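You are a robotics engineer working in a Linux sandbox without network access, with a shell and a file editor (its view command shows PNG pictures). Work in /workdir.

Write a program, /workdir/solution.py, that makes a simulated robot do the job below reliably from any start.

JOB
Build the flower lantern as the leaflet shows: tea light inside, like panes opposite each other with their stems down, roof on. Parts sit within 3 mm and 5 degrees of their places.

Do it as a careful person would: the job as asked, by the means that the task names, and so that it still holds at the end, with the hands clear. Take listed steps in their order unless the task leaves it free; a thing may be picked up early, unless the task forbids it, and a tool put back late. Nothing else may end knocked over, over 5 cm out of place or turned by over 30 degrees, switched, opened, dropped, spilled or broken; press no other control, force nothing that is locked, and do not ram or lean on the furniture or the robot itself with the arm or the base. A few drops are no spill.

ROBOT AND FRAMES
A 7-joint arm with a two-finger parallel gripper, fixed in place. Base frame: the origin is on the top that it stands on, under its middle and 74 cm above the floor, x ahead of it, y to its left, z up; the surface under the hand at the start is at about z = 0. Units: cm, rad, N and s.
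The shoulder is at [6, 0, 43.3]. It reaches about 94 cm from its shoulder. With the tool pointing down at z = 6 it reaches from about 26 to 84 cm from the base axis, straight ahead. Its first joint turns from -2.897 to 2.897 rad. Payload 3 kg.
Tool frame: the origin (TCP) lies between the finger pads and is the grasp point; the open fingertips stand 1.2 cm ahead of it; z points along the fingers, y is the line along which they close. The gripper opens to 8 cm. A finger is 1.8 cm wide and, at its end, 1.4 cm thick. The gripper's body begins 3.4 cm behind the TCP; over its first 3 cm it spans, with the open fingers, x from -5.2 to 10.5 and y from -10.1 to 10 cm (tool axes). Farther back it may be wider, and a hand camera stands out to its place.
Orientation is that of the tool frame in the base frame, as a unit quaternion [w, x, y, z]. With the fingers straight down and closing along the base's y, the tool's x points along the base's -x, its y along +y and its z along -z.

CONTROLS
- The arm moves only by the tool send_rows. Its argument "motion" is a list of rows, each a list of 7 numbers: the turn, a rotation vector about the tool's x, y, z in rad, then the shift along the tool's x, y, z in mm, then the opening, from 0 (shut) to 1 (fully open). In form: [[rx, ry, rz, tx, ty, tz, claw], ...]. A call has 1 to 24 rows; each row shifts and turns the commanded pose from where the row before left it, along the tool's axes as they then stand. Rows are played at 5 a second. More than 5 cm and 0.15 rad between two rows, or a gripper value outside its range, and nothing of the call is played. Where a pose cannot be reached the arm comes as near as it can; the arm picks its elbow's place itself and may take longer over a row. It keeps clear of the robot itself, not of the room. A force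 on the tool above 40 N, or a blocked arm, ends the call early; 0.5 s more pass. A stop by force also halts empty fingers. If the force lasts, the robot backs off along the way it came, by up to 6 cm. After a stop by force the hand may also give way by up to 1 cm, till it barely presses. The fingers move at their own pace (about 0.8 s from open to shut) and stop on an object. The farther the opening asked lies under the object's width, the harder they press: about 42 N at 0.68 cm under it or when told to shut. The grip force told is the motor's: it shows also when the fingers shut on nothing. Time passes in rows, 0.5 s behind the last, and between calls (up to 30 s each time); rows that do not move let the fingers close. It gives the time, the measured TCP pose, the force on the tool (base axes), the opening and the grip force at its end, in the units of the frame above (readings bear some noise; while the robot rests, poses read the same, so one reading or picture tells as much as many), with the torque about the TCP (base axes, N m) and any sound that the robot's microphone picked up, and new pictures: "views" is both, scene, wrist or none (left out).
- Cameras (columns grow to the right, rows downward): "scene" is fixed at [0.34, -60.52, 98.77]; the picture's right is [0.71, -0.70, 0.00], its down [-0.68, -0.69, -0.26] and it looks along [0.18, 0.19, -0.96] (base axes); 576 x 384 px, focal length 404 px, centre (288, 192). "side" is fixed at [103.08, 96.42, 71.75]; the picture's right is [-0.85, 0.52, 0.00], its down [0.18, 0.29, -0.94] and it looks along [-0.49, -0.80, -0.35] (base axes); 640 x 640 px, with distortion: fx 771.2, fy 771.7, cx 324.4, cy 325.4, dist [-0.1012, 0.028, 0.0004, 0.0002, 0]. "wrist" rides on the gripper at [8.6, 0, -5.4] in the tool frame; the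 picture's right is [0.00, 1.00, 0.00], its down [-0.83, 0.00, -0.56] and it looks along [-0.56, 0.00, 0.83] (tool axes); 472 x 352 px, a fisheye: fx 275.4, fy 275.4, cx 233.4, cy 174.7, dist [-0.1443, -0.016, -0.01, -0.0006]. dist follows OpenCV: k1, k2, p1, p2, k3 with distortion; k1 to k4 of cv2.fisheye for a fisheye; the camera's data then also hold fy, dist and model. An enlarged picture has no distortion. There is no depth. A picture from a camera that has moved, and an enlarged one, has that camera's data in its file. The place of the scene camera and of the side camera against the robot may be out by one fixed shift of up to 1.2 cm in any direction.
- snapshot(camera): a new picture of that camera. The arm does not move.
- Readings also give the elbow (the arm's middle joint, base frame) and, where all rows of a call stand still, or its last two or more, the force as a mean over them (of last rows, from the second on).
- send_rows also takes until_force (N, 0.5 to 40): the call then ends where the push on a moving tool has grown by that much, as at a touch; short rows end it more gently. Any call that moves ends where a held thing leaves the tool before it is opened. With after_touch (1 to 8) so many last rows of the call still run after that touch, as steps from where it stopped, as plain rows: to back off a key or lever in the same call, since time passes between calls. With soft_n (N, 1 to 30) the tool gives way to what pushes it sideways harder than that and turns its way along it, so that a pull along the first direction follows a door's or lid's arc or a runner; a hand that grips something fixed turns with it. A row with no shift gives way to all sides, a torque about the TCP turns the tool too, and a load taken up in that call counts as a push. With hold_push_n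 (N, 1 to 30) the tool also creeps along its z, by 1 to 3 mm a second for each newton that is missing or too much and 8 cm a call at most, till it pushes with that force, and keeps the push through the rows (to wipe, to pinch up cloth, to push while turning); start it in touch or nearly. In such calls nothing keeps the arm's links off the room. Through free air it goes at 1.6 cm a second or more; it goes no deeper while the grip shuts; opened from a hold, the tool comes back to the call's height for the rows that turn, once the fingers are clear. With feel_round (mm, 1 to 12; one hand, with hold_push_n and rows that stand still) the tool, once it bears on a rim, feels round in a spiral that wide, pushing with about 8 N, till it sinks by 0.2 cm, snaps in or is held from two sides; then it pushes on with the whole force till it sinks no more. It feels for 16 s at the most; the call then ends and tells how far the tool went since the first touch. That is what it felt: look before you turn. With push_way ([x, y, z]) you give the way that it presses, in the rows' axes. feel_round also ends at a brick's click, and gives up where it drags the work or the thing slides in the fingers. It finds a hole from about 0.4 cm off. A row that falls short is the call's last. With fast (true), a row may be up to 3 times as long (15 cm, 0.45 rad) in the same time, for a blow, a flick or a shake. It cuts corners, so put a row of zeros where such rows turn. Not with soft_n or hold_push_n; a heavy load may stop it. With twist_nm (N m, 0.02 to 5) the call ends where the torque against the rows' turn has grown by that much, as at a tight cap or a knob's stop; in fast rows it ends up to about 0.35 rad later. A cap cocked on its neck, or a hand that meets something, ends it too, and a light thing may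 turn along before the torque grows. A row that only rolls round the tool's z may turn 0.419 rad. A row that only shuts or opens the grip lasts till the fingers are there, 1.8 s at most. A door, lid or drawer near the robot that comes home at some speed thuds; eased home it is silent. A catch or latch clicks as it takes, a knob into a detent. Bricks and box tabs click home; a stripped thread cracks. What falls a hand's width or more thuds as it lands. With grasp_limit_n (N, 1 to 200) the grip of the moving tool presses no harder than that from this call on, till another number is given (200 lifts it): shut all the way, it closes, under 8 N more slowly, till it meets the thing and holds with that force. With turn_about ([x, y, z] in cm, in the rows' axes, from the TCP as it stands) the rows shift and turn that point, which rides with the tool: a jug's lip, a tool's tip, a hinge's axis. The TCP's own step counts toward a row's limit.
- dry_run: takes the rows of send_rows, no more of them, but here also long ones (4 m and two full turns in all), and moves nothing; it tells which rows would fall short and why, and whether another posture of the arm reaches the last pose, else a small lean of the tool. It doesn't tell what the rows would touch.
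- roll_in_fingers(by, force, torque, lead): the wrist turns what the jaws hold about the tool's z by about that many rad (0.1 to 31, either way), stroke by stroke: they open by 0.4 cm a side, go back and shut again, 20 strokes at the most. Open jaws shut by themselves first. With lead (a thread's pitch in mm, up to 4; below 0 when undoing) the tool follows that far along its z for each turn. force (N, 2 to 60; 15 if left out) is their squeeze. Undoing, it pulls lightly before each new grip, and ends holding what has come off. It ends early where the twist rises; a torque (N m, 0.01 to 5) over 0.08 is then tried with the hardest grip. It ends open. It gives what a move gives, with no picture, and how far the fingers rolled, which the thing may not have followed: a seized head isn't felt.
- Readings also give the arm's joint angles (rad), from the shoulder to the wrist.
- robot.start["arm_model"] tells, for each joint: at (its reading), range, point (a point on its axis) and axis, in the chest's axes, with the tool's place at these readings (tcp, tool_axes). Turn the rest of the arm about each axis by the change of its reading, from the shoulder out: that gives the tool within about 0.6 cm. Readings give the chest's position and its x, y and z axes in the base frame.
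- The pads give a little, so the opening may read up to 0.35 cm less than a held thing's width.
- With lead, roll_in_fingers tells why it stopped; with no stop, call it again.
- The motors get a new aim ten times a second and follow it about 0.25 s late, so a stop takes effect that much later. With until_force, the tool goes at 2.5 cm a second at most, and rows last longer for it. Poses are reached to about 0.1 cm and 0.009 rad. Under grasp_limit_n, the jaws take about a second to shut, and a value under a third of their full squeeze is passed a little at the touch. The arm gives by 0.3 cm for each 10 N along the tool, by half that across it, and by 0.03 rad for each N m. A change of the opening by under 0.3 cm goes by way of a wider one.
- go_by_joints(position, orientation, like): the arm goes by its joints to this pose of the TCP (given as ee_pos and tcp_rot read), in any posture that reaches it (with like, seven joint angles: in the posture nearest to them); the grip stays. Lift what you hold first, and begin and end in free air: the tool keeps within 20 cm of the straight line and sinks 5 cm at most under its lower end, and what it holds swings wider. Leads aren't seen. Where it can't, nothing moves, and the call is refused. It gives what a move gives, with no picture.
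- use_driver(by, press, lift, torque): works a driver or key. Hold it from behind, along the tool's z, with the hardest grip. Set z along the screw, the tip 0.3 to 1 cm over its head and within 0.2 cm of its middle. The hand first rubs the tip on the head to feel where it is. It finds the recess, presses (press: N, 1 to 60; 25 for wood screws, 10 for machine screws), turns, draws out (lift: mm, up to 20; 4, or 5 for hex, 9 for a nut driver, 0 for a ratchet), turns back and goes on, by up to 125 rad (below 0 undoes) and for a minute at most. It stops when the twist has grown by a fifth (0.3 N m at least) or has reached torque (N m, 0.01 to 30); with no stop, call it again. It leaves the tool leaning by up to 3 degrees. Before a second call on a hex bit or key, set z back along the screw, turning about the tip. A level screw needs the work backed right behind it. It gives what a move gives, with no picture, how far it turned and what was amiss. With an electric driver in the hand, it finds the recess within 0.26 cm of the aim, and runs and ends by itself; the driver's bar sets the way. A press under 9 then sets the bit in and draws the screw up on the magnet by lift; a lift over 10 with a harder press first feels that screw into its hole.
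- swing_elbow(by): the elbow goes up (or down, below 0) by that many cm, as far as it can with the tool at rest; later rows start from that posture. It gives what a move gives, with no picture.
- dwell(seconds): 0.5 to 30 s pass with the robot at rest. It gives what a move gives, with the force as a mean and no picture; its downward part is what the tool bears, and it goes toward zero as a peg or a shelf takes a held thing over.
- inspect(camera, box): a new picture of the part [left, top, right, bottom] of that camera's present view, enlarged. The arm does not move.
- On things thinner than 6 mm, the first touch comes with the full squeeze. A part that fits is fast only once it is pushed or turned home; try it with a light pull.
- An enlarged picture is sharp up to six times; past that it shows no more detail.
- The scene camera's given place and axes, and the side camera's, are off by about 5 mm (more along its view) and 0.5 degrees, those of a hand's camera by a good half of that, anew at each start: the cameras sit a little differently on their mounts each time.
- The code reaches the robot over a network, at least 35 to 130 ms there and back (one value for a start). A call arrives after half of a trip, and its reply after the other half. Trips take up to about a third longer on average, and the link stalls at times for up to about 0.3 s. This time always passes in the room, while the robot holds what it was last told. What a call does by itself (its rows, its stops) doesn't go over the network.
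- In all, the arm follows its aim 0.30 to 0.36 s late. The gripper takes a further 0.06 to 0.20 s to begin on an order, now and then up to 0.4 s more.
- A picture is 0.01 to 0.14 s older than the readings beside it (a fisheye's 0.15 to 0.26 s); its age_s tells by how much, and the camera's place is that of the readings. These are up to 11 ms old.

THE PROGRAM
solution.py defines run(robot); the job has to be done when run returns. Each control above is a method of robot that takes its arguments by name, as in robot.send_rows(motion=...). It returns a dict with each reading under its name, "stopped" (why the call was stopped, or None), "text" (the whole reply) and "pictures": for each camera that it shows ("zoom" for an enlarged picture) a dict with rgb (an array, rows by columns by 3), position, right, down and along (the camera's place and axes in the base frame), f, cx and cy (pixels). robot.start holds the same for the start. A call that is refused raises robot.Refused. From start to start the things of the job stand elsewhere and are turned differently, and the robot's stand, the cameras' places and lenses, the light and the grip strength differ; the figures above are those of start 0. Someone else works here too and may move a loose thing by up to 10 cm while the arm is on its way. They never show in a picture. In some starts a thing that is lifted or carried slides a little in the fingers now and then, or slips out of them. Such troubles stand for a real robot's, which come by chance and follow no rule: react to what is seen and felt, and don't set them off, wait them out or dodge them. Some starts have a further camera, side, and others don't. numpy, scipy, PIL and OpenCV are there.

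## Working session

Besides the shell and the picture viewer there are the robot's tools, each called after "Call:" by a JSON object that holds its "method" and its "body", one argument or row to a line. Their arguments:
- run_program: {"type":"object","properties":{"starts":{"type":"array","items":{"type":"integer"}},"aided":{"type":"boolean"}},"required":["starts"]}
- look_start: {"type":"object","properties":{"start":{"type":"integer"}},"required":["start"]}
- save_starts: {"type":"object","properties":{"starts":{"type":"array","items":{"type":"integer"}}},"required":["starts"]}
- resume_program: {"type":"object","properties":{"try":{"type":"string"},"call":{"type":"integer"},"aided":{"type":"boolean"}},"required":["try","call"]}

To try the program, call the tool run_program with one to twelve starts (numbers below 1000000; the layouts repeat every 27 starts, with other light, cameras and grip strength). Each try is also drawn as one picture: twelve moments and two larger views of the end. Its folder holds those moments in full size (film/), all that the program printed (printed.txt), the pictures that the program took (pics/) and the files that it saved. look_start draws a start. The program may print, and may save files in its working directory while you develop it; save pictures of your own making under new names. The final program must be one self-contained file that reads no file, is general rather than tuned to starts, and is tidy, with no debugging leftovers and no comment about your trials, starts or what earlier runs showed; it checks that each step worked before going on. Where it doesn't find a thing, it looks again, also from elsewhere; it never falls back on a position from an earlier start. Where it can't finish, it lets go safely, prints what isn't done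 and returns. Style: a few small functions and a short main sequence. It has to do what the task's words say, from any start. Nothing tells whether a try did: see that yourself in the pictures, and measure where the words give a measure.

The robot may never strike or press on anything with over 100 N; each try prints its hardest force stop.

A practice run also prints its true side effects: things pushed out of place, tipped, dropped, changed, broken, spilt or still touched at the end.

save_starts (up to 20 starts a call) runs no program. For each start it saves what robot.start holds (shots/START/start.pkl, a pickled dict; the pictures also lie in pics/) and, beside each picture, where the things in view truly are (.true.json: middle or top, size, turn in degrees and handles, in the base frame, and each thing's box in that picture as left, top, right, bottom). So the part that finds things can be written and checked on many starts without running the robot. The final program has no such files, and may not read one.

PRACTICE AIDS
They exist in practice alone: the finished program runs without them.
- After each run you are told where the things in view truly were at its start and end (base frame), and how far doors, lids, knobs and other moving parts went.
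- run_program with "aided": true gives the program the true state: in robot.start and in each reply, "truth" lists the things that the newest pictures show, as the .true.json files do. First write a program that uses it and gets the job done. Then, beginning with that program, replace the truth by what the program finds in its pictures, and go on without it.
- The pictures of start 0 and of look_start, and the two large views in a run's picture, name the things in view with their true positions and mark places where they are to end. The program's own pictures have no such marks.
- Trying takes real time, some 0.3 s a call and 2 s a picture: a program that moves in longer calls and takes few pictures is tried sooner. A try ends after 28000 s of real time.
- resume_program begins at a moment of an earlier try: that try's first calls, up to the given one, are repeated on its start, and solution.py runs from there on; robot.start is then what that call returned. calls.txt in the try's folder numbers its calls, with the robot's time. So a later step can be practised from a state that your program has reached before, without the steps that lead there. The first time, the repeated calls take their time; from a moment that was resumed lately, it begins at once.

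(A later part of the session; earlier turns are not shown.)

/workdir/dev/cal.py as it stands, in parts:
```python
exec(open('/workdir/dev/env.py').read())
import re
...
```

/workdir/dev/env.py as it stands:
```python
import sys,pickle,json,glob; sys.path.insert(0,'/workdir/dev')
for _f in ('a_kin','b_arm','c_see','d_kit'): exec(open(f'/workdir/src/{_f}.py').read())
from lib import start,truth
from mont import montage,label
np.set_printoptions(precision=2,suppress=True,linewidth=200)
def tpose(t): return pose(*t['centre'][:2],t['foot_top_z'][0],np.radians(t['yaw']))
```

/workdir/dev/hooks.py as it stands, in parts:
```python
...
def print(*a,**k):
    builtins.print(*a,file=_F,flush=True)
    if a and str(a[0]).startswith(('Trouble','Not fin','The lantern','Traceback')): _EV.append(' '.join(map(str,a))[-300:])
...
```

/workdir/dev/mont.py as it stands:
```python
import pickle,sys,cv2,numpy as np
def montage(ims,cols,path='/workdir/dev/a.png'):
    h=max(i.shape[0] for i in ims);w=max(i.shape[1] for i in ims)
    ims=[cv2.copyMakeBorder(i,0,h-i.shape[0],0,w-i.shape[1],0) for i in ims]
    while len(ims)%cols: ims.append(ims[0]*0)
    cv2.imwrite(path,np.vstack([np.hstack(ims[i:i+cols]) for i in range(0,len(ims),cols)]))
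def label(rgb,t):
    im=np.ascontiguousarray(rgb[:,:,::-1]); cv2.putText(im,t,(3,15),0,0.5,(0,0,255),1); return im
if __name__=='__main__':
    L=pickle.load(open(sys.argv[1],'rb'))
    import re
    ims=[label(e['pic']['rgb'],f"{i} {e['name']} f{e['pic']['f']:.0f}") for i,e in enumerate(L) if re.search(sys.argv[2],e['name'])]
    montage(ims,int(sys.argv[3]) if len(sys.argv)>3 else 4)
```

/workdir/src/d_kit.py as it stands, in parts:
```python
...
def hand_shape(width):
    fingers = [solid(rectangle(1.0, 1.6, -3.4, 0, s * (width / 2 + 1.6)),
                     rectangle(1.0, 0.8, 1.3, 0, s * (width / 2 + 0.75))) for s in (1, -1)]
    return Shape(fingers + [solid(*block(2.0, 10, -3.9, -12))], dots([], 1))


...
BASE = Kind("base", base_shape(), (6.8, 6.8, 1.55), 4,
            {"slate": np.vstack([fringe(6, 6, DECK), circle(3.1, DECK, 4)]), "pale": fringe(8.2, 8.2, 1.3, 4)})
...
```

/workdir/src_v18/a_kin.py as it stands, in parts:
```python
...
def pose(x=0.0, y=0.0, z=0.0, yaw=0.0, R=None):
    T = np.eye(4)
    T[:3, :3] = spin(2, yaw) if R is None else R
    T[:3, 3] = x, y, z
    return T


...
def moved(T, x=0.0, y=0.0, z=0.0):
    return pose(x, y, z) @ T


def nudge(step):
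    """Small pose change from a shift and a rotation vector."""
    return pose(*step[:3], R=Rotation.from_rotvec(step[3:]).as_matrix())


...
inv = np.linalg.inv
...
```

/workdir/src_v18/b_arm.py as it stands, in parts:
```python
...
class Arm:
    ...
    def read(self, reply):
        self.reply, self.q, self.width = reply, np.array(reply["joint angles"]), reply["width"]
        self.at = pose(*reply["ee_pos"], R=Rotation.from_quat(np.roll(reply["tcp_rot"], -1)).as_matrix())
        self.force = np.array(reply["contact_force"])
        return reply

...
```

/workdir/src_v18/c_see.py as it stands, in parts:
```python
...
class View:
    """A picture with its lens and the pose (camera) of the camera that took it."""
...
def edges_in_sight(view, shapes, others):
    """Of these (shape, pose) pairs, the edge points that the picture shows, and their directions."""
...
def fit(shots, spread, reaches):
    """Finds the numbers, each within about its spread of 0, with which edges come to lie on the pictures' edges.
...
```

```bash
cd /workdir; sed -n 1,30p runs/018_start24020/log.txt | grep 'base' | cut -c1-170; python3 - <<'EOF'
exec(open('/workdir/dev/env.py').read())
L=pickle.load(open('runs/018_start24020/log.pkl','rb'))
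print([(i,e['name'],'fits' in e) for i,e in enumerate(L[:14])])
est=[f[2] for e in L[:9] for f in e.get('fits',[]) if f[0]=='base'][-1]; B=moved(est,z=-est[2,3]); print(B)
shift=lambda x:B@pose(x[6],x[7],0,x[8])@inv(B); shots=[]
for i in (9,10,11):
    e=L[i]; v=View(e['pic']); at=pose(*e['ee'],R=Rotation.from_quat(np.roll(e['rot'],-1)).as_matrix()); print((inv(at)@v.camera)[:3,3],v.f)
    shots.append((v,*edges_in_sight(v,[(BASE.shape,B)],[(hand_shape(8),at)]),lambda x,c=v.camera:c@inv(c@nudge(x[:6]))@shift(x)))
for r in ((20,16,12,8,5,3,2,2),(36,30,24,18,12,8,5,3,2,2)): print(fit(shots,[0.3]*3+[0.006]*3+[0.3,0.3,0.03],r))
EOF
```

```text
LOC confirm base ok 0.97 pic [0] f275 [ 41.5 -28.6   1.3] d [ 0.   -0.08 -0.27] [ 0.     0.    -0.023] 
COLOUR_MATCH base 0.87 0.97 
LOC confirm base ok 0.97 pic [1] f898 [ 41.4 -28.6   1. ] d [-0.13 -0.01 -0.26] [0.    0.    0.005] ERR [-0.4   0.78 -0.58] yaw 0.2 tilt 0
[(0, 'wrist', True), (1, 'zoom', True), (2, 'zoom', True), (3, 'zoom', True), (4, 'zoom', True), (5, 'zoom', True), (6, 'wrist', True), (7, 'wrist', True), (8, 'zoom', True), (9, 'zoom', False), (10, 'zoom', False), (11, 'zoom', False), (12, 'wrist', True), (13, 'zoom', True)]
[[  0.96  -0.28   0.    41.4 ]
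 [  0.28   0.96   0.   -28.62]
 [  0.     0.     1.     0.  ]
 [  0.     0.     0.     1.  ]]
[ 8.58 -0.11 -5.31] 583.9
[ 8.67  0.09 -5.31] 474.5
[ 8.54  0.08 -5.34] 448.7
(array([-0.16, -0.38, -0.32,  0.01,  0.  ,  0.  ,  0.3 , -0.75,  0.  ]), np.float32(0.980455))
(array([-0.16, -0.38, -0.32,  0.01,  0.  ,  0.  ,  0.3 , -0.75,  0.  ]), np.float32(0.9797644))
```

```bash
cd /workdir && ls && wc -l src/*.py && cat src/a_kin.py src/b_arm.py
```

```text
dev
log.txt
pics
runs
shots
solution.py
src
src_old
src_v15
src_v18
start0
  173 src/a_kin.py
  172 src/b_arm.py
  238 src/c_see.py
  173 src/d_kit.py
  248 src/e_bench.py
  219 src/f_job.py
 1223 total
from dataclasses import dataclass
from functools import cached_property
from itertools import chain

import numpy as np
import cv2
from scipy.spatial.transform import Rotation

UP = np.array([0.0, 0.0, 1.0])
QUARTER = np.pi / 2


# ---------------------------------------------------------------- poses

def spin(axis, angle):
    """Rotation matrices about x (0), y (1) or z (2) for an array of angles."""
    angle = np.asarray(angle, float)
    i, j = (axis + 1) % 3, (axis + 2) % 3
    R = np.zeros(angle.shape + (3, 3))
    R[..., axis, axis] = 1
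    R[..., i, i] = R[..., j, j] = np.cos(angle)
    R[..., j, i] = np.sin(angle)
    R[..., i, j] = -np.sin(angle)
    return R


def pose(x=0.0, y=0.0, z=0.0, yaw=0.0, R=None):
    T = np.eye(4)
    T[:3, :3] = spin(2, yaw) if R is None else R
    T[:3, 3] = x, y, z
    return T


def hand_down(x, y, z, yaw, lean=0.0):
    """Tool pose with the fingers down and the camera toward yaw; lean raises the camera's side."""
    return pose(x, y, z, R=spin(2, yaw) @ spin(0, np.pi) @ spin(1, lean))


def moved(T, x=0.0, y=0.0, z=0.0):
    return pose(x, y, z) @ T


def nudge(step):
    """Small pose change from a shift and a rotation vector."""
    return pose(*step[:3], R=Rotation.from_rotvec(step[3:]).as_matrix())


def turn_of(R):
    return Rotation.from_matrix(R[:3, :3]).as_rotvec()


def carry(T, points):
    return np.asarray(points, float) @ T[:3, :3].T + T[:3, 3]


def yaw_of(T):
    return np.arctan2(T[1, 0], T[0, 0])


def wrap(angle, period=2 * np.pi):
    return (angle + period / 2) % period - period / 2


inv = np.linalg.inv


# ---------------------------------------------------------------- the arm's geometry

SHOULDER = np.array([6.0, 0.0, 43.3])
UPPER_ARM = np.array([8.25, 0.0, 31.6])
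FOREARM = np.array([-8.25, 0.0, 38.4])
WRIST = np.array([-8.8, 0.0, 20.7])
LIMITS = np.array([[-2.86, 2.86], [-1.72, 1.72], [-2.86, 2.86], [0.55, 3.03],
                   [-2.86, 2.86], [-0.57, 3.12], [-3.64, 2.07]])


def link_frames(q):
    """Axes and origins of the seven links, for rows of joint angles."""
    R, p, frames = np.eye(3), np.broadcast_to(SHOULDER, (len(q), 3)), []
    for i, offset in enumerate((None, None, None, UPPER_ARM, FOREARM, None, WRIST)):
        if offset is not None:
            p = p + R @ offset
        R = R @ spin(1 if i % 2 else 2, q[:, i])
        frames.append((R, p))
    return frames


def tool_at(q):
    R, p = link_frames(np.array([q]))[-1]
    return pose(*p[0], R=R[0])


def postures(T, roll=np.arange(-3.55, 2.0, 0.06)):
    """All joint solutions for a tool pose, one family member for each angle of the last joint."""
    R6 = T[:3, :3] @ spin(2, -roll)
    reach = T[:3, 3] - R6 @ WRIST - SHOULDER
    a, b = np.linalg.norm(UPPER_ARM), np.linalg.norm(FOREARM)
    found = []
    with np.errstate(invalid="ignore"):
        q4 = np.arccos(((reach ** 2).sum(1) - a * a - b * b) / (2 * a * b))
        q4 += np.arcsin(UPPER_ARM[0] / a) - np.arcsin(FOREARM[0] / b)
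        v4 = spin(1, -q4) @ UPPER_ARM + FOREARM
        v6 = np.einsum("nji,nj->ni", R6, reach)
        for side in (1, -1):
            q6 = side * np.arccos(v4[:, 2] / np.hypot(v6[:, 0], v6[:, 2])) - np.arctan2(v6[:, 0], v6[:, 2])
            q6 = wrap(q6 - 1.3) + 1.3
            v5 = np.einsum("nij,nj->ni", spin(1, q6), v6)
            q5 = wrap(np.arctan2(0, v4[:, 0]) - np.arctan2(v5[:, 1], v5[:, 0]))
            R3 = R6 @ spin(1, -q6) @ spin(2, -q5) @ spin(1, -q4)
            for s in (1, -1):
                found.append(np.stack([np.arctan2(s * R3[:, 1, 2], s * R3[:, 0, 2]), s * np.arccos(R3[:, 2, 2]),
                                       np.arctan2(s * R3[:, 2, 1], -s * R3[:, 2, 0]), q4, q5, q6, roll], 1))
    q = np.concatenate(found)
    return q[limit_margin(q) > 0]


def limit_margin(q):
    return np.minimum(q - LIMITS[:, 0], LIMITS[:, 1] - q).min(-1)


def balls(start, end, radius, n):
    return np.column_stack([np.linspace(start, end, n), np.full(n, radius)])


COLUMN = np.vstack([balls((6, 0, 16), (6, 0, 43), 6.2, 8), balls((-3, 0, 14), (5, 0, 12), 7.5, 3)])
LINK_BALLS = {1: balls((0, -6, 0), (0, 6, 0), 6.0, 3),
              2: balls((0, 0, 8), (0, 0, 24), 6.0, 4),
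              3: np.vstack([balls((0, -6, 0), (0, 6, 0), 6.0, 3), balls((-8.25, 0, 8), (-8.25, 0, 17), 6.0, 3)]),
              4: np.vstack([balls((0, 8, -18), (0, 8, -6), 3.0, 4), balls((0, 6, 0), (0, 0, 0), 5.0, 3)]),
              5: balls((-8.8, 0, -4), (-8.8, 0, 8), 4.6, 4)}
HAND_BALLS = np.vstack([balls((x, -8.3, z), (x, 8.3, z), 1.9, 7) for x in (-1.3, 1.3) for z in (-5.3, -8.5)]
                       + [balls((-3.5, 0, -5.2), (-3.5, 0, -11), 1.8, 3), balls((3, 0, -10), (8, 0, -7.5), 1.5, 3),
                          balls((9.2, -1, -6.3), (9.2, 1, -6.3), 2.4, 2)])
SELF_GAP = 3.2  # the robot keeps this far from itself, as these spheres measure it


def finger_balls(opening):
    return np.array([[0, s * (opening / 2 + out), z, r] for s in (1, -1) for out, z, r in ((0.7, 0.4, 0.9), (1.2, -2.0, 1.2))])


def arm_balls(q, riders=None):
    """Spheres (centre, radius) that cover each moving link; the riders go with the tool."""
    frames = link_frames(q)
    parts = dict(LINK_BALLS)
    parts[6] = HAND_BALLS if riders is None else np.vstack([HAND_BALLS, riders])
    return {i: (np.einsum("nij,kj->nki", frames[i][0], b[:, :3]) + frames[i][1][:, None], b[:, 3])
            for i, b in parts.items()}


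def self_clearance(spheres):
    n = len(spheres[1][0])
    column = (np.broadcast_to(COLUMN[:, :3], (n, len(COLUMN), 3)), COLUMN[:, 3])
    gap = np.full(n, np.inf)
    for i, others in ((4, (column, spheres[1])), (5, (column, spheres[1], spheres[2])),
                      (6, (column, spheres[1], spheres[2], spheres[3]))):
        centres, radii = spheres[i]
        for c, r in others:
            d = np.linalg.norm(centres[:, :, None] - c[:, None], axis=-1) - radii[:, None] - r
            gap = np.minimum(gap, d.min((1, 2)))
    return gap


def box_gaps(centres, radii, boxes):
    """For each row of spheres, its gap to each of the boxes, which are given as (pose, half sizes)."""
    gaps = []
    for T, half in boxes:
        d = np.abs((centres - T[:3, 3]) @ T[:3, :3]) - half
        gaps.append((np.linalg.norm(np.maximum(d, 0), axis=-1) + np.minimum(d.max(-1), 0) - radii).min(1))
    return np.column_stack(gaps)


MOUNT = [(pose(-2.5, 4.2, 8.5), np.array([17.6, 16.9, 1.5])), (pose(-17, 17, 70), np.array([3.0, 3.0, 60.0])),
         (pose(0, 0, 3.5), np.array([9.5, 9.5, 3.5]))]


# ---------------------------------------------------------------- planning

class Trouble(Exception):
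    """A step didn't work."""


ROOM = 92.0  # farther than this from the arm's foot there may be a wall


def outreach(centres, radii):
    return (np.hypot(centres[..., 0], centres[..., 1]) + radii).max(-1)


def gaps(q, boxes, riders=None, links=(3, 4, 5, 6)):
    """For rows of joint angles, the arm's gaps (cm) to itself, the table, the walls, its mount and each box."""
    spheres = arm_balls(q, riders)
    centres = np.concatenate([spheres[i][0] for i in links], 1)
    radii = np.concatenate([spheres[i][1] for i in links])
    return np.column_stack([self_clearance(spheres) - SELF_GAP, (centres[..., 2] - radii).min(1),
                            ROOM - outreach(centres, radii), box_gaps(centres, radii, MOUNT + boxes)])


def hand_gap(T, boxes, riders):
    """Least gap (cm) of the hand to the table, and of the hand and what rides with it to the boxes."""
    spheres = np.vstack([HAND_BALLS, riders])
    centres = carry(T, spheres[:, :3])
    table = (centres[:, 2] - spheres[:, 3])[:len(HAND_BALLS)].min()
    return min(box_gaps(centres[None], spheres[:, 3], MOUNT + boxes).min(), table)


def best_posture(way, boxes, riders, near):
    """The posture for the first pose of a short way that leaves most room along it, with a score (-inf: none)."""
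    gap = min(hand_gap(T, boxes, riders) for T in way)
    if gap < 0.4:
        return -np.inf, None
    first = q = postures(way[0])
    margin = np.full(len(q), np.inf)
    for T in way:
        options = postures(T)
        if not len(options) or not len(q):
            return -np.inf, None
        jumps = np.linalg.norm(q[:, None] - options, axis=-1)
        q = options[jumps.argmin(1)]
        free = np.minimum(limit_margin(q), gaps(q, boxes, links=(3, 4, 5)).min(1) / 12)
        margin = np.minimum(margin, np.where(jumps.min(1) < 0.7, free, -1))
    score = np.minimum(margin, 0.2) + 0.1 * np.minimum(margin, 0.6) + 0.04 * min(gap, 2.5)
    score -= 0.015 * np.linalg.norm(first - near, axis=1) + 0.02 * np.abs(first[:, 2])
    score -= 0.04 * max(outreach(carry(way[0], HAND_BALLS[:, :3]), HAND_BALLS[:, 3]) + 6 - ROOM, 0)
    score[margin < 0.02] = -np.inf
    return score.max(), first[score.argmax()]


def between(a, b, step=0.04):
    return np.linspace(a, b, int(np.abs(b - a).max() / step) + 2)


def raised(q, height):
    options = np.vstack([postures(moved(tool_at(q), z=height)), q + 9])
    return options[np.linalg.norm(options - q, axis=1).argmin()]


def path_length(path):
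    q = np.vstack([between(a, b, 0.2) for a, b in zip(path, path[1:])])
    tips = link_frames(q)[-1][1]
    return np.linalg.norm(np.diff(tips, axis=0), axis=1).sum() + 5 * np.linalg.norm(np.diff(q, axis=0), axis=1).sum()


def joint_path(start, goal, boxes, riders, rng, gap=3.5):
    """Postures that lead to the goal along clear straight lines in joint space: over the top, else by RRT-connect."""
    ends = np.array([start, goal])
    end_gaps = gaps(ends, boxes, riders) - 0.4

    def clear(a, b):
        q = between(a, b)
        need = np.minimum((end_gaps + 3 * np.linalg.norm(q[:, None] - ends, axis=-1, keepdims=True)).min(1), gap)
        return limit_margin(b) > -0.02 and all((gaps(q[k::3], boxes, riders) >= need[k::3]).all()
                                               for k in (1, 0, 2) if len(q) > k)

    def shorten(path):
        reach = next(j for j in range(len(path) - 1, 0, -1) if j == 1 or clear(path[0], path[j]))
        return path[:1] + (shorten(path[reach:]) if reach < len(path) - 1 else path[-1:])

    def grow(tree, target, stride):
        branch = min(tree, key=lambda c: np.linalg.norm(c[-1] - target))
        q = branch[-1] + (target - branch[-1]) * min(1, stride / (np.linalg.norm(target - branch[-1]) + 1e-9))
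        if clear(branch[-1], q):
            tree.append(branch + [q])
            return tree[-1]

    if clear(start, goal):
        return [goal]
    trees = [[[q]] + [[q, up] for up in (raised(q, h) for h in (4, 8, 13, 20)) if clear(q, up)] for q in ends]
    found = [a + b[::-1] for a in trees[0] for b in trees[1] if clear(a[-1], b[-1])]
    for n in range(0 if found else 2000):
        target = start + (goal - start) * rng.random() + rng.normal(0, 0.25 + n / 1500, 7)
        ours = grow(trees[n % 2], np.clip(target, LIMITS[:, 0] + 0.05, LIMITS[:, 1] - 0.05), rng.uniform(0.2, 1.5))
        theirs = ours and grow(trees[1 - n % 2], ours[-1], np.inf)
        if theirs:
            path = ours + theirs[-2::-1]
            found.append(shorten(path[::-1] if n % 2 else path))
        if len(found) >= 8 or found and n > 200:
            break
    if not found:
        raise Trouble("there is no clear path")
    return min(found, key=path_length)[1:]


# ---------------------------------------------------------------- moving

class Arm:
    """The robot, with the pose that it was last told (aim) and the pose that it reads (at)."""

    def __init__(self, robot):
        self.robot, self.opening, self.rng = robot, 8.0, np.random.default_rng(0)
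        self.read(robot.start)
        self.aim = self.at

    def read(self, reply):
        self.reply, self.q, self.width = reply, np.array(reply["joint angles"]), reply["width"]
        self.at = pose(*reply["ee_pos"], R=Rotation.from_quat(np.roll(reply["tcp_rot"], -1)).as_matrix())
        self.force = np.array(reply["contact_force"])
        return reply

    def send(self, rows, **options):
        """Play rows of (turn, shift in cm); tells whether they ran to their end."""
        for i in range(0, len(rows), 24):
            motion = [[*map(float, r[:3]), *map(float, 10 * r[3:]), self.opening / 8] for r in rows[i:i + 24]]
            reply = self.read(self.robot.send_rows(motion=motion, **options))
            if reply["stopped"] or "out of reach" in reply["text"]:
                self.aim = self.at
                return False
        return True

    def line(self, T, step=2.0, rest=1, **options):
        """Go straight to a pose, by step cm a row; tells whether it got there without a stop."""
        turn, shift, R = turn_of(inv(self.aim) @ T), T[:3, 3] - self.aim[:3, 3], self.aim[:3, :3]
        n = int(max(np.linalg.norm(shift) / step, np.linalg.norm(turn) / 0.1)) + 1
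        rows = [np.r_[turn / n, shift / n @ R @ Rotation.from_rotvec(turn * i / n).as_matrix()] for i in range(n)]
        self.aim = T
        return self.send(rows + [np.zeros(6)] * rest, **options)

    def rest(self):
        self.read(self.robot.dwell(seconds=0.5))

    def grip(self, opening):
        self.opening = opening
        self.send([np.zeros(6)] * (1 if opening else 3))
        return self.width

    def by_joints(self, q):
        """Go by the joints to a posture; a refused move is made in two halves."""
        T = tool_at(q)
        turn = np.roll(Rotation.from_matrix(T[:3, :3]).as_quat(), 1)
        try:
            self.read(self.robot.go_by_joints(position=T[:3, 3].tolist(), orientation=turn.tolist(), like=q.tolist()))
        except self.robot.Refused:
            if np.abs(q - self.q).max() < 0.3:
                raise Trouble("the arm finds no way there")
            self.by_joints((self.q + q) / 2)
            return self.by_joints(q)
        self.aim = T
        if self.reply["stopped"]:
            self.aim = self.at
            raise Trouble("the arm was stopped on its way")

    def travel(self, goal, boxes, riders):
        """Go to a posture on a clear path."""
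        for q in joint_path(self.q, goal, boxes, riders, self.rng):
            for via in between(self.q, q, 1.2)[1:]:
                self.by_joints(via)
```

```bash
cd /workdir && cat src/c_see.py src/d_kit.py
```

```text
# ---------------------------------------------------------------- pictures

class View:
    """A picture with its lens and the pose (camera) of the camera that took it."""

    def __init__(self, picture, camera=None):
        self.picture, self.f = picture, picture["f"]
        axes = np.column_stack([picture["right"], picture["down"], picture["along"]])
        given = pose(*picture["position"], R=Rotation.from_matrix(axes).as_matrix())
        self.camera = given if camera is None else camera
        self.rgb = np.asarray(picture["rgb"], np.float32)
        self.size = np.array(self.rgb.shape[1::-1])
        self.smooth = cv2.GaussianBlur(np.sqrt(self.rgb + 8), (0, 0), 0.8)

    def project(self, points):
        """Pixels of points in the base frame; those out of the lens's sight come out far off the picture."""
        p = self.picture
        x, y, z = np.moveaxis(carry(inv(self.camera), points), -1, 0)
        radius = np.hypot(x, y) + 1e-9
        angle = np.arctan2(radius, z)
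        k = p.get("dist", np.zeros(5))
        if p.get("model") == "fisheye":
            bent, widest = angle * np.polyval([*k[3::-1], 1], angle ** 2), 1.15
        else:
            r = np.tan(np.minimum(angle, 1.4))
            bent, widest = r * np.polyval([k[4], k[1], k[0], 1], r ** 2), 1.3
        scale = np.where(angle < widest, bent, 50.0) / radius
        return np.stack([p["f"] * x * scale + p["cx"], p.get("fy", p["f"]) * y * scale + p["cy"]], -1)

    def shows(self, pixels, border=2):
        return ((pixels > border) & (pixels < self.size - border)).all(-1)

    def sample(self, image, pixels):
        flat = (pixels - 0.5).astype(np.float32).reshape(-1, 2)
        rows = -(-len(flat) // 1000)
        padded = np.resize(flat, (rows, 1000, 2))
        values = cv2.remap(image, padded, None, cv2.INTER_LINEAR, borderMode=cv2.BORDER_REPLICATE)
        return values.reshape(rows * 1000, -1)[:len(flat)].reshape(pixels.shape[:-1] + image.shape[2:])

    @cached_property
    def tones(self):
        """For each pixel: brightness, red over green and green over blue against the table's white, and roughness."""
        log = np.log(cv2.GaussianBlur(self.rgb, (0, 0), 0.7) + 6)
        tones = np.dstack([log.mean(2), log[..., 0] - log[..., 1], log[..., 1] - log[..., 2]])
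        grey = tones[(np.abs(tones[..., 1:]) < 0.15).all(2) & (tones[..., 0] > 3)]
        white = np.median(grey[grey[:, 0] >= np.median(grey[:, 0])], 0) if len(grey) else 0
        slope = np.hypot(*np.gradient(cv2.GaussianBlur(tones[..., 0], (0, 0), 0.7)))
        return np.dstack([tones - white, slope / (slope + 0.015)]).astype(np.float32)


# ---------------------------------------------------------------- rough search by colour

# Each tone's middle and spread in the four measures of View.tones.
TONES = {"pale": ((0.0, 0.0, 0.0, 0), (0.6, 0.07, 0.09, 9)), "bare": ((0.0, 0.0, 0.0, 0), (0.8, 0.06, 0.07, 0.55)),
         "rim": ((-0.15, 0.01, 0.02, 0.8), (0.6, 0.06, 0.08, 0.35)), "flame": ((-0.2, 0.06, 0.2, 0), (0.5, 0.08, 0.14, 9)),
         "slate": ((-0.95, -0.05, -0.07, 0), (0.55, 0.08, 0.08, 9)), "ink": ((-1.2, 0.0, 0.0, 0), (0.6, 0.1, 0.1, 9)),
         "wood": ((-0.55, 0.18, 0.29, 0), (0.8, 0.12, 0.15, 9)), "copper": ((-0.7, 0.48, 0.5, 0), (0.9, 0.2, 0.3, 9)),
         "green": ((-0.9, -0.12, 0.3, 0), (1.2, 0.16, 0.25, 9)), "pink": ((-0.8, 0.45, -0.03, 0), (1.2, 0.35, 0.15, 9))}
CELL = 0.5
GROUND = np.stack(np.meshgrid(np.arange(-40, 105, CELL), np.arange(-100, 100, CELL), [0.0], indexing="ij"), -1)[:, :, 0]


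def likeness(tones, name):
    middle, spread = np.float32(TONES[name])
    return np.exp(-(((tones - middle) / spread) ** 2).sum(-1))


def spot_scores(view, spots, yaws):
    """How well a pattern of coloured spots matches the picture, for each yaw and each place on the table."""
    scores = np.ones((len(yaws),) + GROUND.shape[:2], np.float32)
    for name, points in spots.items():
        layers, image = {}, likeness(view.tones, name)
        for z in set(points[:, 2]):
            pixels = view.project(GROUND + z * UP)
            layers[z] = np.where(view.shows(pixels), view.sample(image, pixels), np.float32(0.15))
        for score, yaw in zip(scores, yaws):
            shifts = np.rint(carry(pose(yaw=yaw), points)[:, :2] / -CELL).astype(int)
            score *= sum(np.roll(layers[z], s, (0, 1)) for s, z in zip(shifts, points[:, 2])) / len(points)
    return scores.reshape(len(yaws), -1)


def likely_places(view, kind, taken, count=4):
    """The poses on the table, outside the boxes that are taken, at which a kind's colours match the picture best."""
    yaws, points = np.arange(0, 2 * np.pi / kind.turns - 0.01, 0.1), GROUND.reshape(-1, 3)
    scores = spot_scores(view, kind.spots, yaws)
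    best = scores.max(0) * (box_gaps(points[:, None] + UP, 0, taken).min(1) > 0.7 * min(kind.half[:2]))
    for _ in range(count):
        i = best.argmax()
        yield pose(*points[i], yaws[scores[:, i].argmax()])
        best[np.linalg.norm(points - points[i], axis=1) < 5] = 0


# ---------------------------------------------------------------- shapes and their edges

def rectangle(a, b, z, x=0.0, y=0.0):
    return np.array([[x + a, y + b, z], [x - a, y + b, z], [x - a, y - b, z], [x + a, y - b, z]])


def circle(radius, z, n=36):
    t = np.arange(n) * 2 * np.pi / n
    return np.column_stack([radius * np.cos(t), radius * np.sin(t), np.full(n, z)])


def loop(corners):
    return list(zip(corners, np.roll(corners, -1, 0)))


def prism(low, high):
    return loop(low) + loop(high) + list(zip(low, high))


def solid(low, high):
    """Outward planes (normal, distance) of the convex body between two outlines, drawn in a little."""
    normals = np.vstack([np.cross(np.roll(low, -1, 0) - low, high - low), -UP, UP])
    normals /= np.linalg.norm(normals, axis=1)[:, None]
    return normals, (normals * np.vstack([low, low[0], high[0]])).sum(1) - 0.03


def hidden(eye, points, solids):
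    """Which points lie behind or in one of the convex solids, as seen from the eye."""
    out = np.zeros(len(points), bool)
    for normals, distances in solids:
        rate, gap = (points - eye) @ normals.T, distances - normals @ eye
        t = gap / np.where(np.abs(rate) < 1e-9, 1e-9, rate)
        out |= np.maximum(np.where(rate <= -1e-9, t, 0).max(1), 0) < np.minimum(np.where(rate > -1e-9, t, 1).min(1), 1)
    return out


def dots(edges, spacing):
    """Rows of (point, direction) along some edges."""
    rows = [np.zeros((0, 6))]
    for a, b in edges:
        length = np.linalg.norm(b - a)
        n = max(1, int(length / spacing))
        rows.append(np.hstack([np.linspace(a, b, n + 2)[1:-1], np.tile((b - a) / length, (n, 1))]))
    return np.vstack(rows)


class Shape:
    """The solids that a part is made of, and points along its edges; the fine ones count only from close by."""

    def __init__(self, solids, plain, fine=np.zeros((0, 6))):
        self.solids, self.fine = solids, np.arange(len(plain) + len(fine)) >= len(plain)
        self.points, self.along = np.hsplit(np.vstack([plain, fine]), 2)


def in_sight(view, points, others):
    """Which points the picture shows, past the other (shape, pose) pairs."""
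    seen = view.shows(view.project(points), 3)
    for shape, T in others:
        seen &= ~hidden(carry(inv(T), view.camera[:3, 3]), carry(inv(T), points), shape.solids)
    return seen


def edges_in_sight(view, shapes, others):
    """Of these (shape, pose) pairs, the edge points that the picture shows, and their directions."""
    points = np.vstack([carry(T, shape.points) for shape, T in shapes])
    along = np.vstack([shape.along @ T[:3, :3].T for shape, T in shapes])
    close = np.linalg.norm(points - view.camera[:3, 3], axis=1) < 21
    seen = in_sight(view, points, shapes + others) & (close | ~np.concatenate([shape.fine for shape, _ in shapes]))
    return points[seen], along[seen]


def across(view, points, along):
    """The pixels of edge points, and the picture's directions along and across their edges."""
    pixels = view.project(points)
    tangent = view.project(points + 0.05 * along) - pixels
    tangent /= np.linalg.norm(tangent, axis=-1, keepdims=True) + 1e-6
    return pixels, tangent, tangent[..., ::-1] * [1, -1]


def clearest(view, points, along, moves):
    """Which of many moves lays some edge points on the picture's clearest edges."""
    if not len(points):
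        return 0
    stride, turns = len(points) // 160 + 1, moves[:, :3, :3].transpose(0, 2, 1)
    pixels, _, normal = across(view, points[::stride] @ turns + moves[:, None, :3, 3], along[::stride] @ turns)
    contrast = ((view.sample(view.smooth, pixels + normal) - view.sample(view.smooth, pixels - normal)) ** 2).sum(-1)
    return (contrast / (contrast + 0.6)).sum(1).argmax()


def edges_near(view, points, along, reach):
    """The picture's edges that run along each edge point, within reach (pixels): offsets and contrasts (0: none)."""
    pixels, tangent, normal = across(view, points, along)
    steps = np.arange(-2 * reach - 1, 2 * reach + 2) / 2
    strips = [view.sample(view.smooth, (pixels + s * tangent)[:, None] + steps[:, None] * normal[:, None])
              for s in (-1.5, 0, 1.5)]
    contrast = np.linalg.norm(sum(strips)[:, 2:] - sum(strips)[:, :-2], axis=-1) / 3
    aslant = np.linalg.norm(strips[2] - strips[0], axis=-1)[:, 2:-2] / 3
    left, mid, right = contrast[:, :-2], contrast[:, 1:-1], contrast[:, 2:]
    offsets = steps[2:-2] + 0.25 * np.clip((right - left) / np.maximum(2 * mid - left - right, 1e-6), -1, 1)
    return offsets, np.where((mid >= left) & (mid > right), np.maximum(mid - 1.2 * aslant, 0), 0)


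def match_edges(view, points, along, reach):
    """For each edge point, the nearest clear edge of the picture within reach (pixels): place, normal, strength."""
    pixels, _, normal = across(view, points, along)
    offsets, contrast = edges_near(view, points, along, reach)
    strength = contrast ** 2 / (contrast ** 2 + 0.2 ** 2)
    best = np.arange(len(points)), (strength * np.exp(-(offsets / reach) ** 2)).argmax(1)
    return pixels + offsets[best][:, None] * normal, normal, strength[best]


def share_shown(view, points, along):
    """The share of some edge points that lie on an edge of the picture."""
    offsets, contrast = edges_near(view, points, along, 4)
    slack = np.maximum(1.3, 0.075 * view.f / np.linalg.norm(points - view.camera[:3, 3], axis=1, keepdims=True))
    return (contrast ** 2 / (contrast ** 2 + 0.1 ** 2) * (np.abs(offsets) < slack)).max(1).mean()


def fit(shots, spread, reaches):
    """Finds the numbers, each within about its spread of 0, with which edges come to lie on the pictures' edges.

    A shot is (view, edge points, their directions, move), where move(numbers) tells how the points move.
    Gives the numbers and the share of the points that found their edge."""
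    spread, x = np.asarray(spread, float), np.zeros(len(spread))
    if min(len(points) for _, points, _, _ in shots) < 15:
        return x, 0.0

    def placed():
        return [(view, carry(move(x), points), along @ move(x)[:3, :3].T) for view, points, along, move in shots]

    for reach in reaches:
        target, normal, strength = map(np.concatenate, zip(*[match_edges(*shot, reach) for shot in placed()]))

        def misses(numbers):
            pixels = np.vstack([view.project(carry(move(numbers), points)) for view, points, _, move in shots])
            return ((pixels - target) * normal).sum(1)

        miss, step = misses(x), np.zeros(len(x))
        slope = np.column_stack([(misses(x + 1e-3 * s) - miss) / 1e-3 for s in np.diag(spread)])
        for scale in (1, 0.5, 0.25, 0.25):
            weight = 0.1 * strength / (1 + ((miss + slope @ step) / (scale * reach)) ** 2) ** 2
            step = -np.linalg.solve(slope.T * weight @ slope + np.eye(len(x)), slope.T * weight @ miss + x / spread)
        x = x + step * spread
    return x, np.mean([share_shown(*shot) for shot in placed()])


# ---------------------------------------------------------------- the kit (cm; each frame is under its part's middle)

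DECK, PITCH, SOCKET_FLOOR, POST_LENGTH, PANE_HEIGHT = 2.6, 4.2, 0.95, 12.3, 10.5
EAVES = SOCKET_FLOOR + POST_LENGTH
BOARD = pose(0, -9.65, 0, R=spin(0, np.pi / 3))  # the leaflet's face


def block(a, b, top, bottom=0.0):
    return rectangle(a, b, bottom), rectangle(a, b, top)


def block_shape(a, b, top):
    return Shape([solid(*block(a, b, top))], dots(prism(*block(a, b, top)), 0.25))


def base_shape():
    edges = prism(*block(6.8, 6.8, DECK)) + loop(circle(2.28, 3.1)) + loop(circle(1.96, 3.1))
    for x, y, _ in rectangle(PITCH, PITCH, 0):
        edges += loop(rectangle(0.925, 0.925, DECK - 0.1, x, y))
    return Shape([solid(*block(6.8, 6.8, DECK - 0.1))], dots(edges, 0.25))


def light_shape():
    low, high = circle(1.89, 0, 60), circle(1.88, 1.81, 60)
    flame = solid(circle(0.4, 1.8, 8), circle(0.3, 3.8, 8))
    return Shape([solid(low[::3], high[::3]), flame], dots(loop(low) + loop(high), 0.25))


def post_shape():
    """A square post with a groove in its +x face and one in its +y face."""
    h, g, d = 0.89, 0.25, 0.48
    body = block(h, h, POST_LENGTH)
    outline = [(h, h), (g, h), (g, d), (-g, d), (-g, h), (-h, h), (-h, -h), (h, -h), (h, -g), (d, -g), (d, g), (h, g)]
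    low, high = (np.column_stack([outline, np.full(12, z)]) for z in (0.0, POST_LENGTH))
    lips = [(a, b) for a, b in zip(low, high) if sorted(np.abs(a[:2])) == [g, h]]
    corners = [(a, a + (b - a) * 0.36) for end in body for edge in loop(end) for a, b in (edge, edge[::-1])]
    return Shape([solid(*body)], np.vstack([dots(zip(*body), 0.4), dots(corners, 0.15)]),
                 np.vstack([dots(lips, 0.4), dots(loop(low) + loop(high), 0.12)]))


def pane_shape():
    """The short edges at a pane's corners count much from close by: seen edge-on, they alone tell how it has slid."""
    low, high = block(3.65, 0.2, PANE_HEIGHT)
    rims, seams = loop(low) + loop(high), loop(rectangle(3.25, 0.2, PANE_HEIGHT))[1::2]
    return Shape([solid(low, high)], dots(rims[::2] + list(zip(low, high)), 0.25), dots(rims[1::2] + seams, 0.025))


def roof_shape():
    frame, hood = block(5.87, 5.87, 1.58), (rectangle(4.68, 4.68, 1.58), rectangle(1.29, 1.29, 3.07))
    knob = circle(1.25, 3.1, 12), circle(1.25, 5.6, 12)
    return Shape([solid(*frame), solid(*hood), solid(*knob)], dots(prism(*frame) + prism(*hood), 0.25))


def leaflet_shape():
    edges = loop(rectangle(21, 15, 0, 0, 15)) + loop(rectangle(4.5, 4.5, 0, 15.1, 6.4))
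    edges += [((u, 0.7, 0), (u, 27, 0)) for u in (-10.05, 0, 10.05)] + [((-20, v, 0), (20, v, 0)) for v in (13.9, 27)]
    return Shape([], dots([carry(BOARD, edge) for edge in edges], 0.6))


def hand_shape(width):
    fingers = [solid(rectangle(1.0, 1.6, -3.4, 0, s * (width / 2 + 1.6)),
                     rectangle(1.0, 0.8, 1.3, 0, s * (width / 2 + 0.75))) for s in (1, -1)]
    return Shape(fingers + [solid(*block(2.0, 10, -3.9, -12))], dots([], 1))


def fringe(a, b, z, n=3):
    return np.vstack([np.linspace(p, q, n, endpoint=False) for p, q in loop(rectangle(a, b, z))])


def printed(*places):
    return carry(BOARD, [(u, v, 0) for u, v in places])


def top_grips(yaws, *styles):
    """Grips from above for each (height, lean, how far the TCP stays short), with costs: deep and upright is best."""
    lowest = min(style[0] for style in styles)
    return [(hand_down(0, 0, height, k * 2 * np.pi / yaws, s * lean) @ pose(z=-short), 0.25 * lean + 0.1 * (height - lowest))
            for k in range(yaws) for height, lean, short in styles for s in ((1, -1) if lean else (1,))]


@dataclass(eq=False)
class Kind:
    """A sort of thing: its edges, the box round it, how often it repeats in a turn, its colours, its grips."""
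    name: str
    shape: Shape
    half: tuple
    turns: int
    spots: dict = None
    width: float = 0.0
    grips: list = None
    count: int = 1
    plain: float = 0.56  # the share of its edges that a picture must show
    vivid: float = 0.25  # and how well its colours must match when it is searched for

    def spheres(self):
        """Spheres that cover it, in its own frame."""
        grid = [np.linspace(-h, h, int(h / 0.7) + 1) for h in np.maximum(np.array(self.half) - 0.6, 0)]
        centres = np.stack(np.meshgrid(*grid), -1).reshape(-1, 3) + self.half[2] * UP
        return np.column_stack([centres, np.full(len(centres), 1.0)])


BASE = Kind("base", base_shape(), (6.8, 6.8, 1.55), 4,
            {"slate": np.vstack([fringe(6, 6, DECK), circle(3.1, DECK, 4)]), "pale": fringe(8.2, 8.2, 1.3, 4)})
HOLDER = Kind("post holder", block_shape(5.6, 5.6, 3.0), (5.6, 5.6, 1.5), 4,
              {"wood": np.vstack([fringe(4.8, 4.8, 3), circle(1.5, 3, 4)]), "pale": fringe(7.2, 7.2, 1.5, 4)})
RACK = Kind("pane rack", block_shape(5.0, 8.5, 3.0), (5.0, 8.5, 1.5), 2,
            {"wood": fringe(4.4, 7.8, 3, 5), "pale": fringe(6.6, 10.1, 1.5, 4)}, vivid=0.4)
LEAFLET = Kind("leaflet", leaflet_shape(), (21, 9.65, 13.25), 1, {
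    "copper": printed((-5, 9), (3.7, 9), (6.5, 9), (13, 4), (17.2, 4), (13, 9), (17.2, 9)),
    "ink": printed((-17.5, 19), (-15, 19), (-12.5, 19), (10.9, 4), (19.3, 4), (10.9, 9), (19.3, 9)),
    "pale": printed(*[(u, v) for u in (-9.3, -0.7) for v in (4, 9)], *[(u, 15) for u in (-19, -11, -1, 1, 11, 19)])},
    plain=0.5, vivid=0.04)
LIGHT = Kind("tea light", light_shape(), (1.9, 1.9, 1.9), 80,
             {"flame": np.array([2.4 * UP]), "rim": circle(1.9, 1.2, 12), "bare": circle(3.8, 0.5, 12)},
             3.75, top_grips(48, *[(1.45, lean, 0.4 + 0.65 * lean) for lean in (0, 0.3, 0.55, 0.7, 0.8, 0.9)]), plain=0.42)
POST = Kind("post", post_shape(), (0.9, 0.9, POST_LENGTH / 2), 1, None, 1.8,
            top_grips(4, *[(POST_LENGTH - depth, lean, 0) for depth in (2.1, 1.2) for lean in (0, 0.17, 0.33)]), 4, plain=0.64)
FERN, DAISY = (Kind(name, pane_shape(), (3.65, 0.2, PANE_HEIGHT / 2), 2, None, 0.4,
                    top_grips(2, (PANE_HEIGHT - 2, 0, 0), *[(PANE_HEIGHT - 1.1, lean, 0) for lean in (0, 0.2)]), 2)
               for name in ("fern pane", "daisy pane"))
ROOF = Kind("roof", roof_shape(), (5.9, 5.9, 2.8), 4,
            {"copper": np.vstack([circle(3, 2, 8), rectangle(3.9, 3.9, 2)]), "wood": fringe(5.3, 5.3, 1.6),
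             "pale": fringe(7.2, 7.2, 1, 4)}, 2.5, top_grips(12, (4.55, 0, 0), (4.7, 0.2, 0), (4.8, 0.4, 0)), vivid=0.2)

HOLES = [pose(x, y, 1.0) for x, y, _ in rectangle(3, 3, 0)]
SLOTS = [pose(0, y, 0.8) for y in (-6.6, -2.2, 2.2, 6.6)]
SIDES = [pose(yaw=k * QUARTER) for k in range(4)]


@dataclass(eq=False)
class Seat:
    """Where a part goes: poses in the base's frame that are all alike, and how deep it sinks in."""
    poses: list
    depth: float


RING = Seat([pose(z=DECK, yaw=k * np.pi / 6) for k in range(12)], 0.5)
SOCKETS = [Seat([side @ pose(-PITCH, -PITCH, SOCKET_FLOOR)], DECK - SOCKET_FLOOR) for side in SIDES]
GROOVES = [Seat([side @ pose(0, -PITCH, DECK, flip) for flip in (0, np.pi)], EAVES - DECK) for side in SIDES]
TOP = Seat([side @ pose(z=EAVES - 0.97) for side in SIDES], 0.97)


class Thing:
    """One thing at its place, with the parts that stand in it."""

    def __init__(self, kind, place=np.eye(4), parts=()):
        self.kind, self.place, self.parts = kind, place, list(parts)

    def family(self):
        return [self] + self.parts

    def move(self, move):
        for thing in self.family():
            thing.place = move @ thing.place

    def shapes(self):
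        return [(thing.kind.shape, thing.place) for thing in self.family()]

    def outline(self):
        return np.vstack([carry(T, shape.points) for shape, T in self.shapes()])

    def middle(self):
        return carry(self.place, self.kind.half[2] * UP)

    def boxes(self):
        if self.kind is LEAFLET:
            return [(self.place @ BOARD @ pose(0, 15.2, -1.5), (21.5, 15.7, 2.0)),
                    (self.place @ pose(0, 4, 9), (21, 5.7, 9))]
        if self.kind is ROOF:
            return [(self.place @ pose(z=1.1), (5.9, 5.9, 1.1)), (self.place @ pose(z=2.8), (1.5, 1.5, 2.8))]
        return [(self.place @ pose(z=self.kind.half[2]), self.kind.half)]
```

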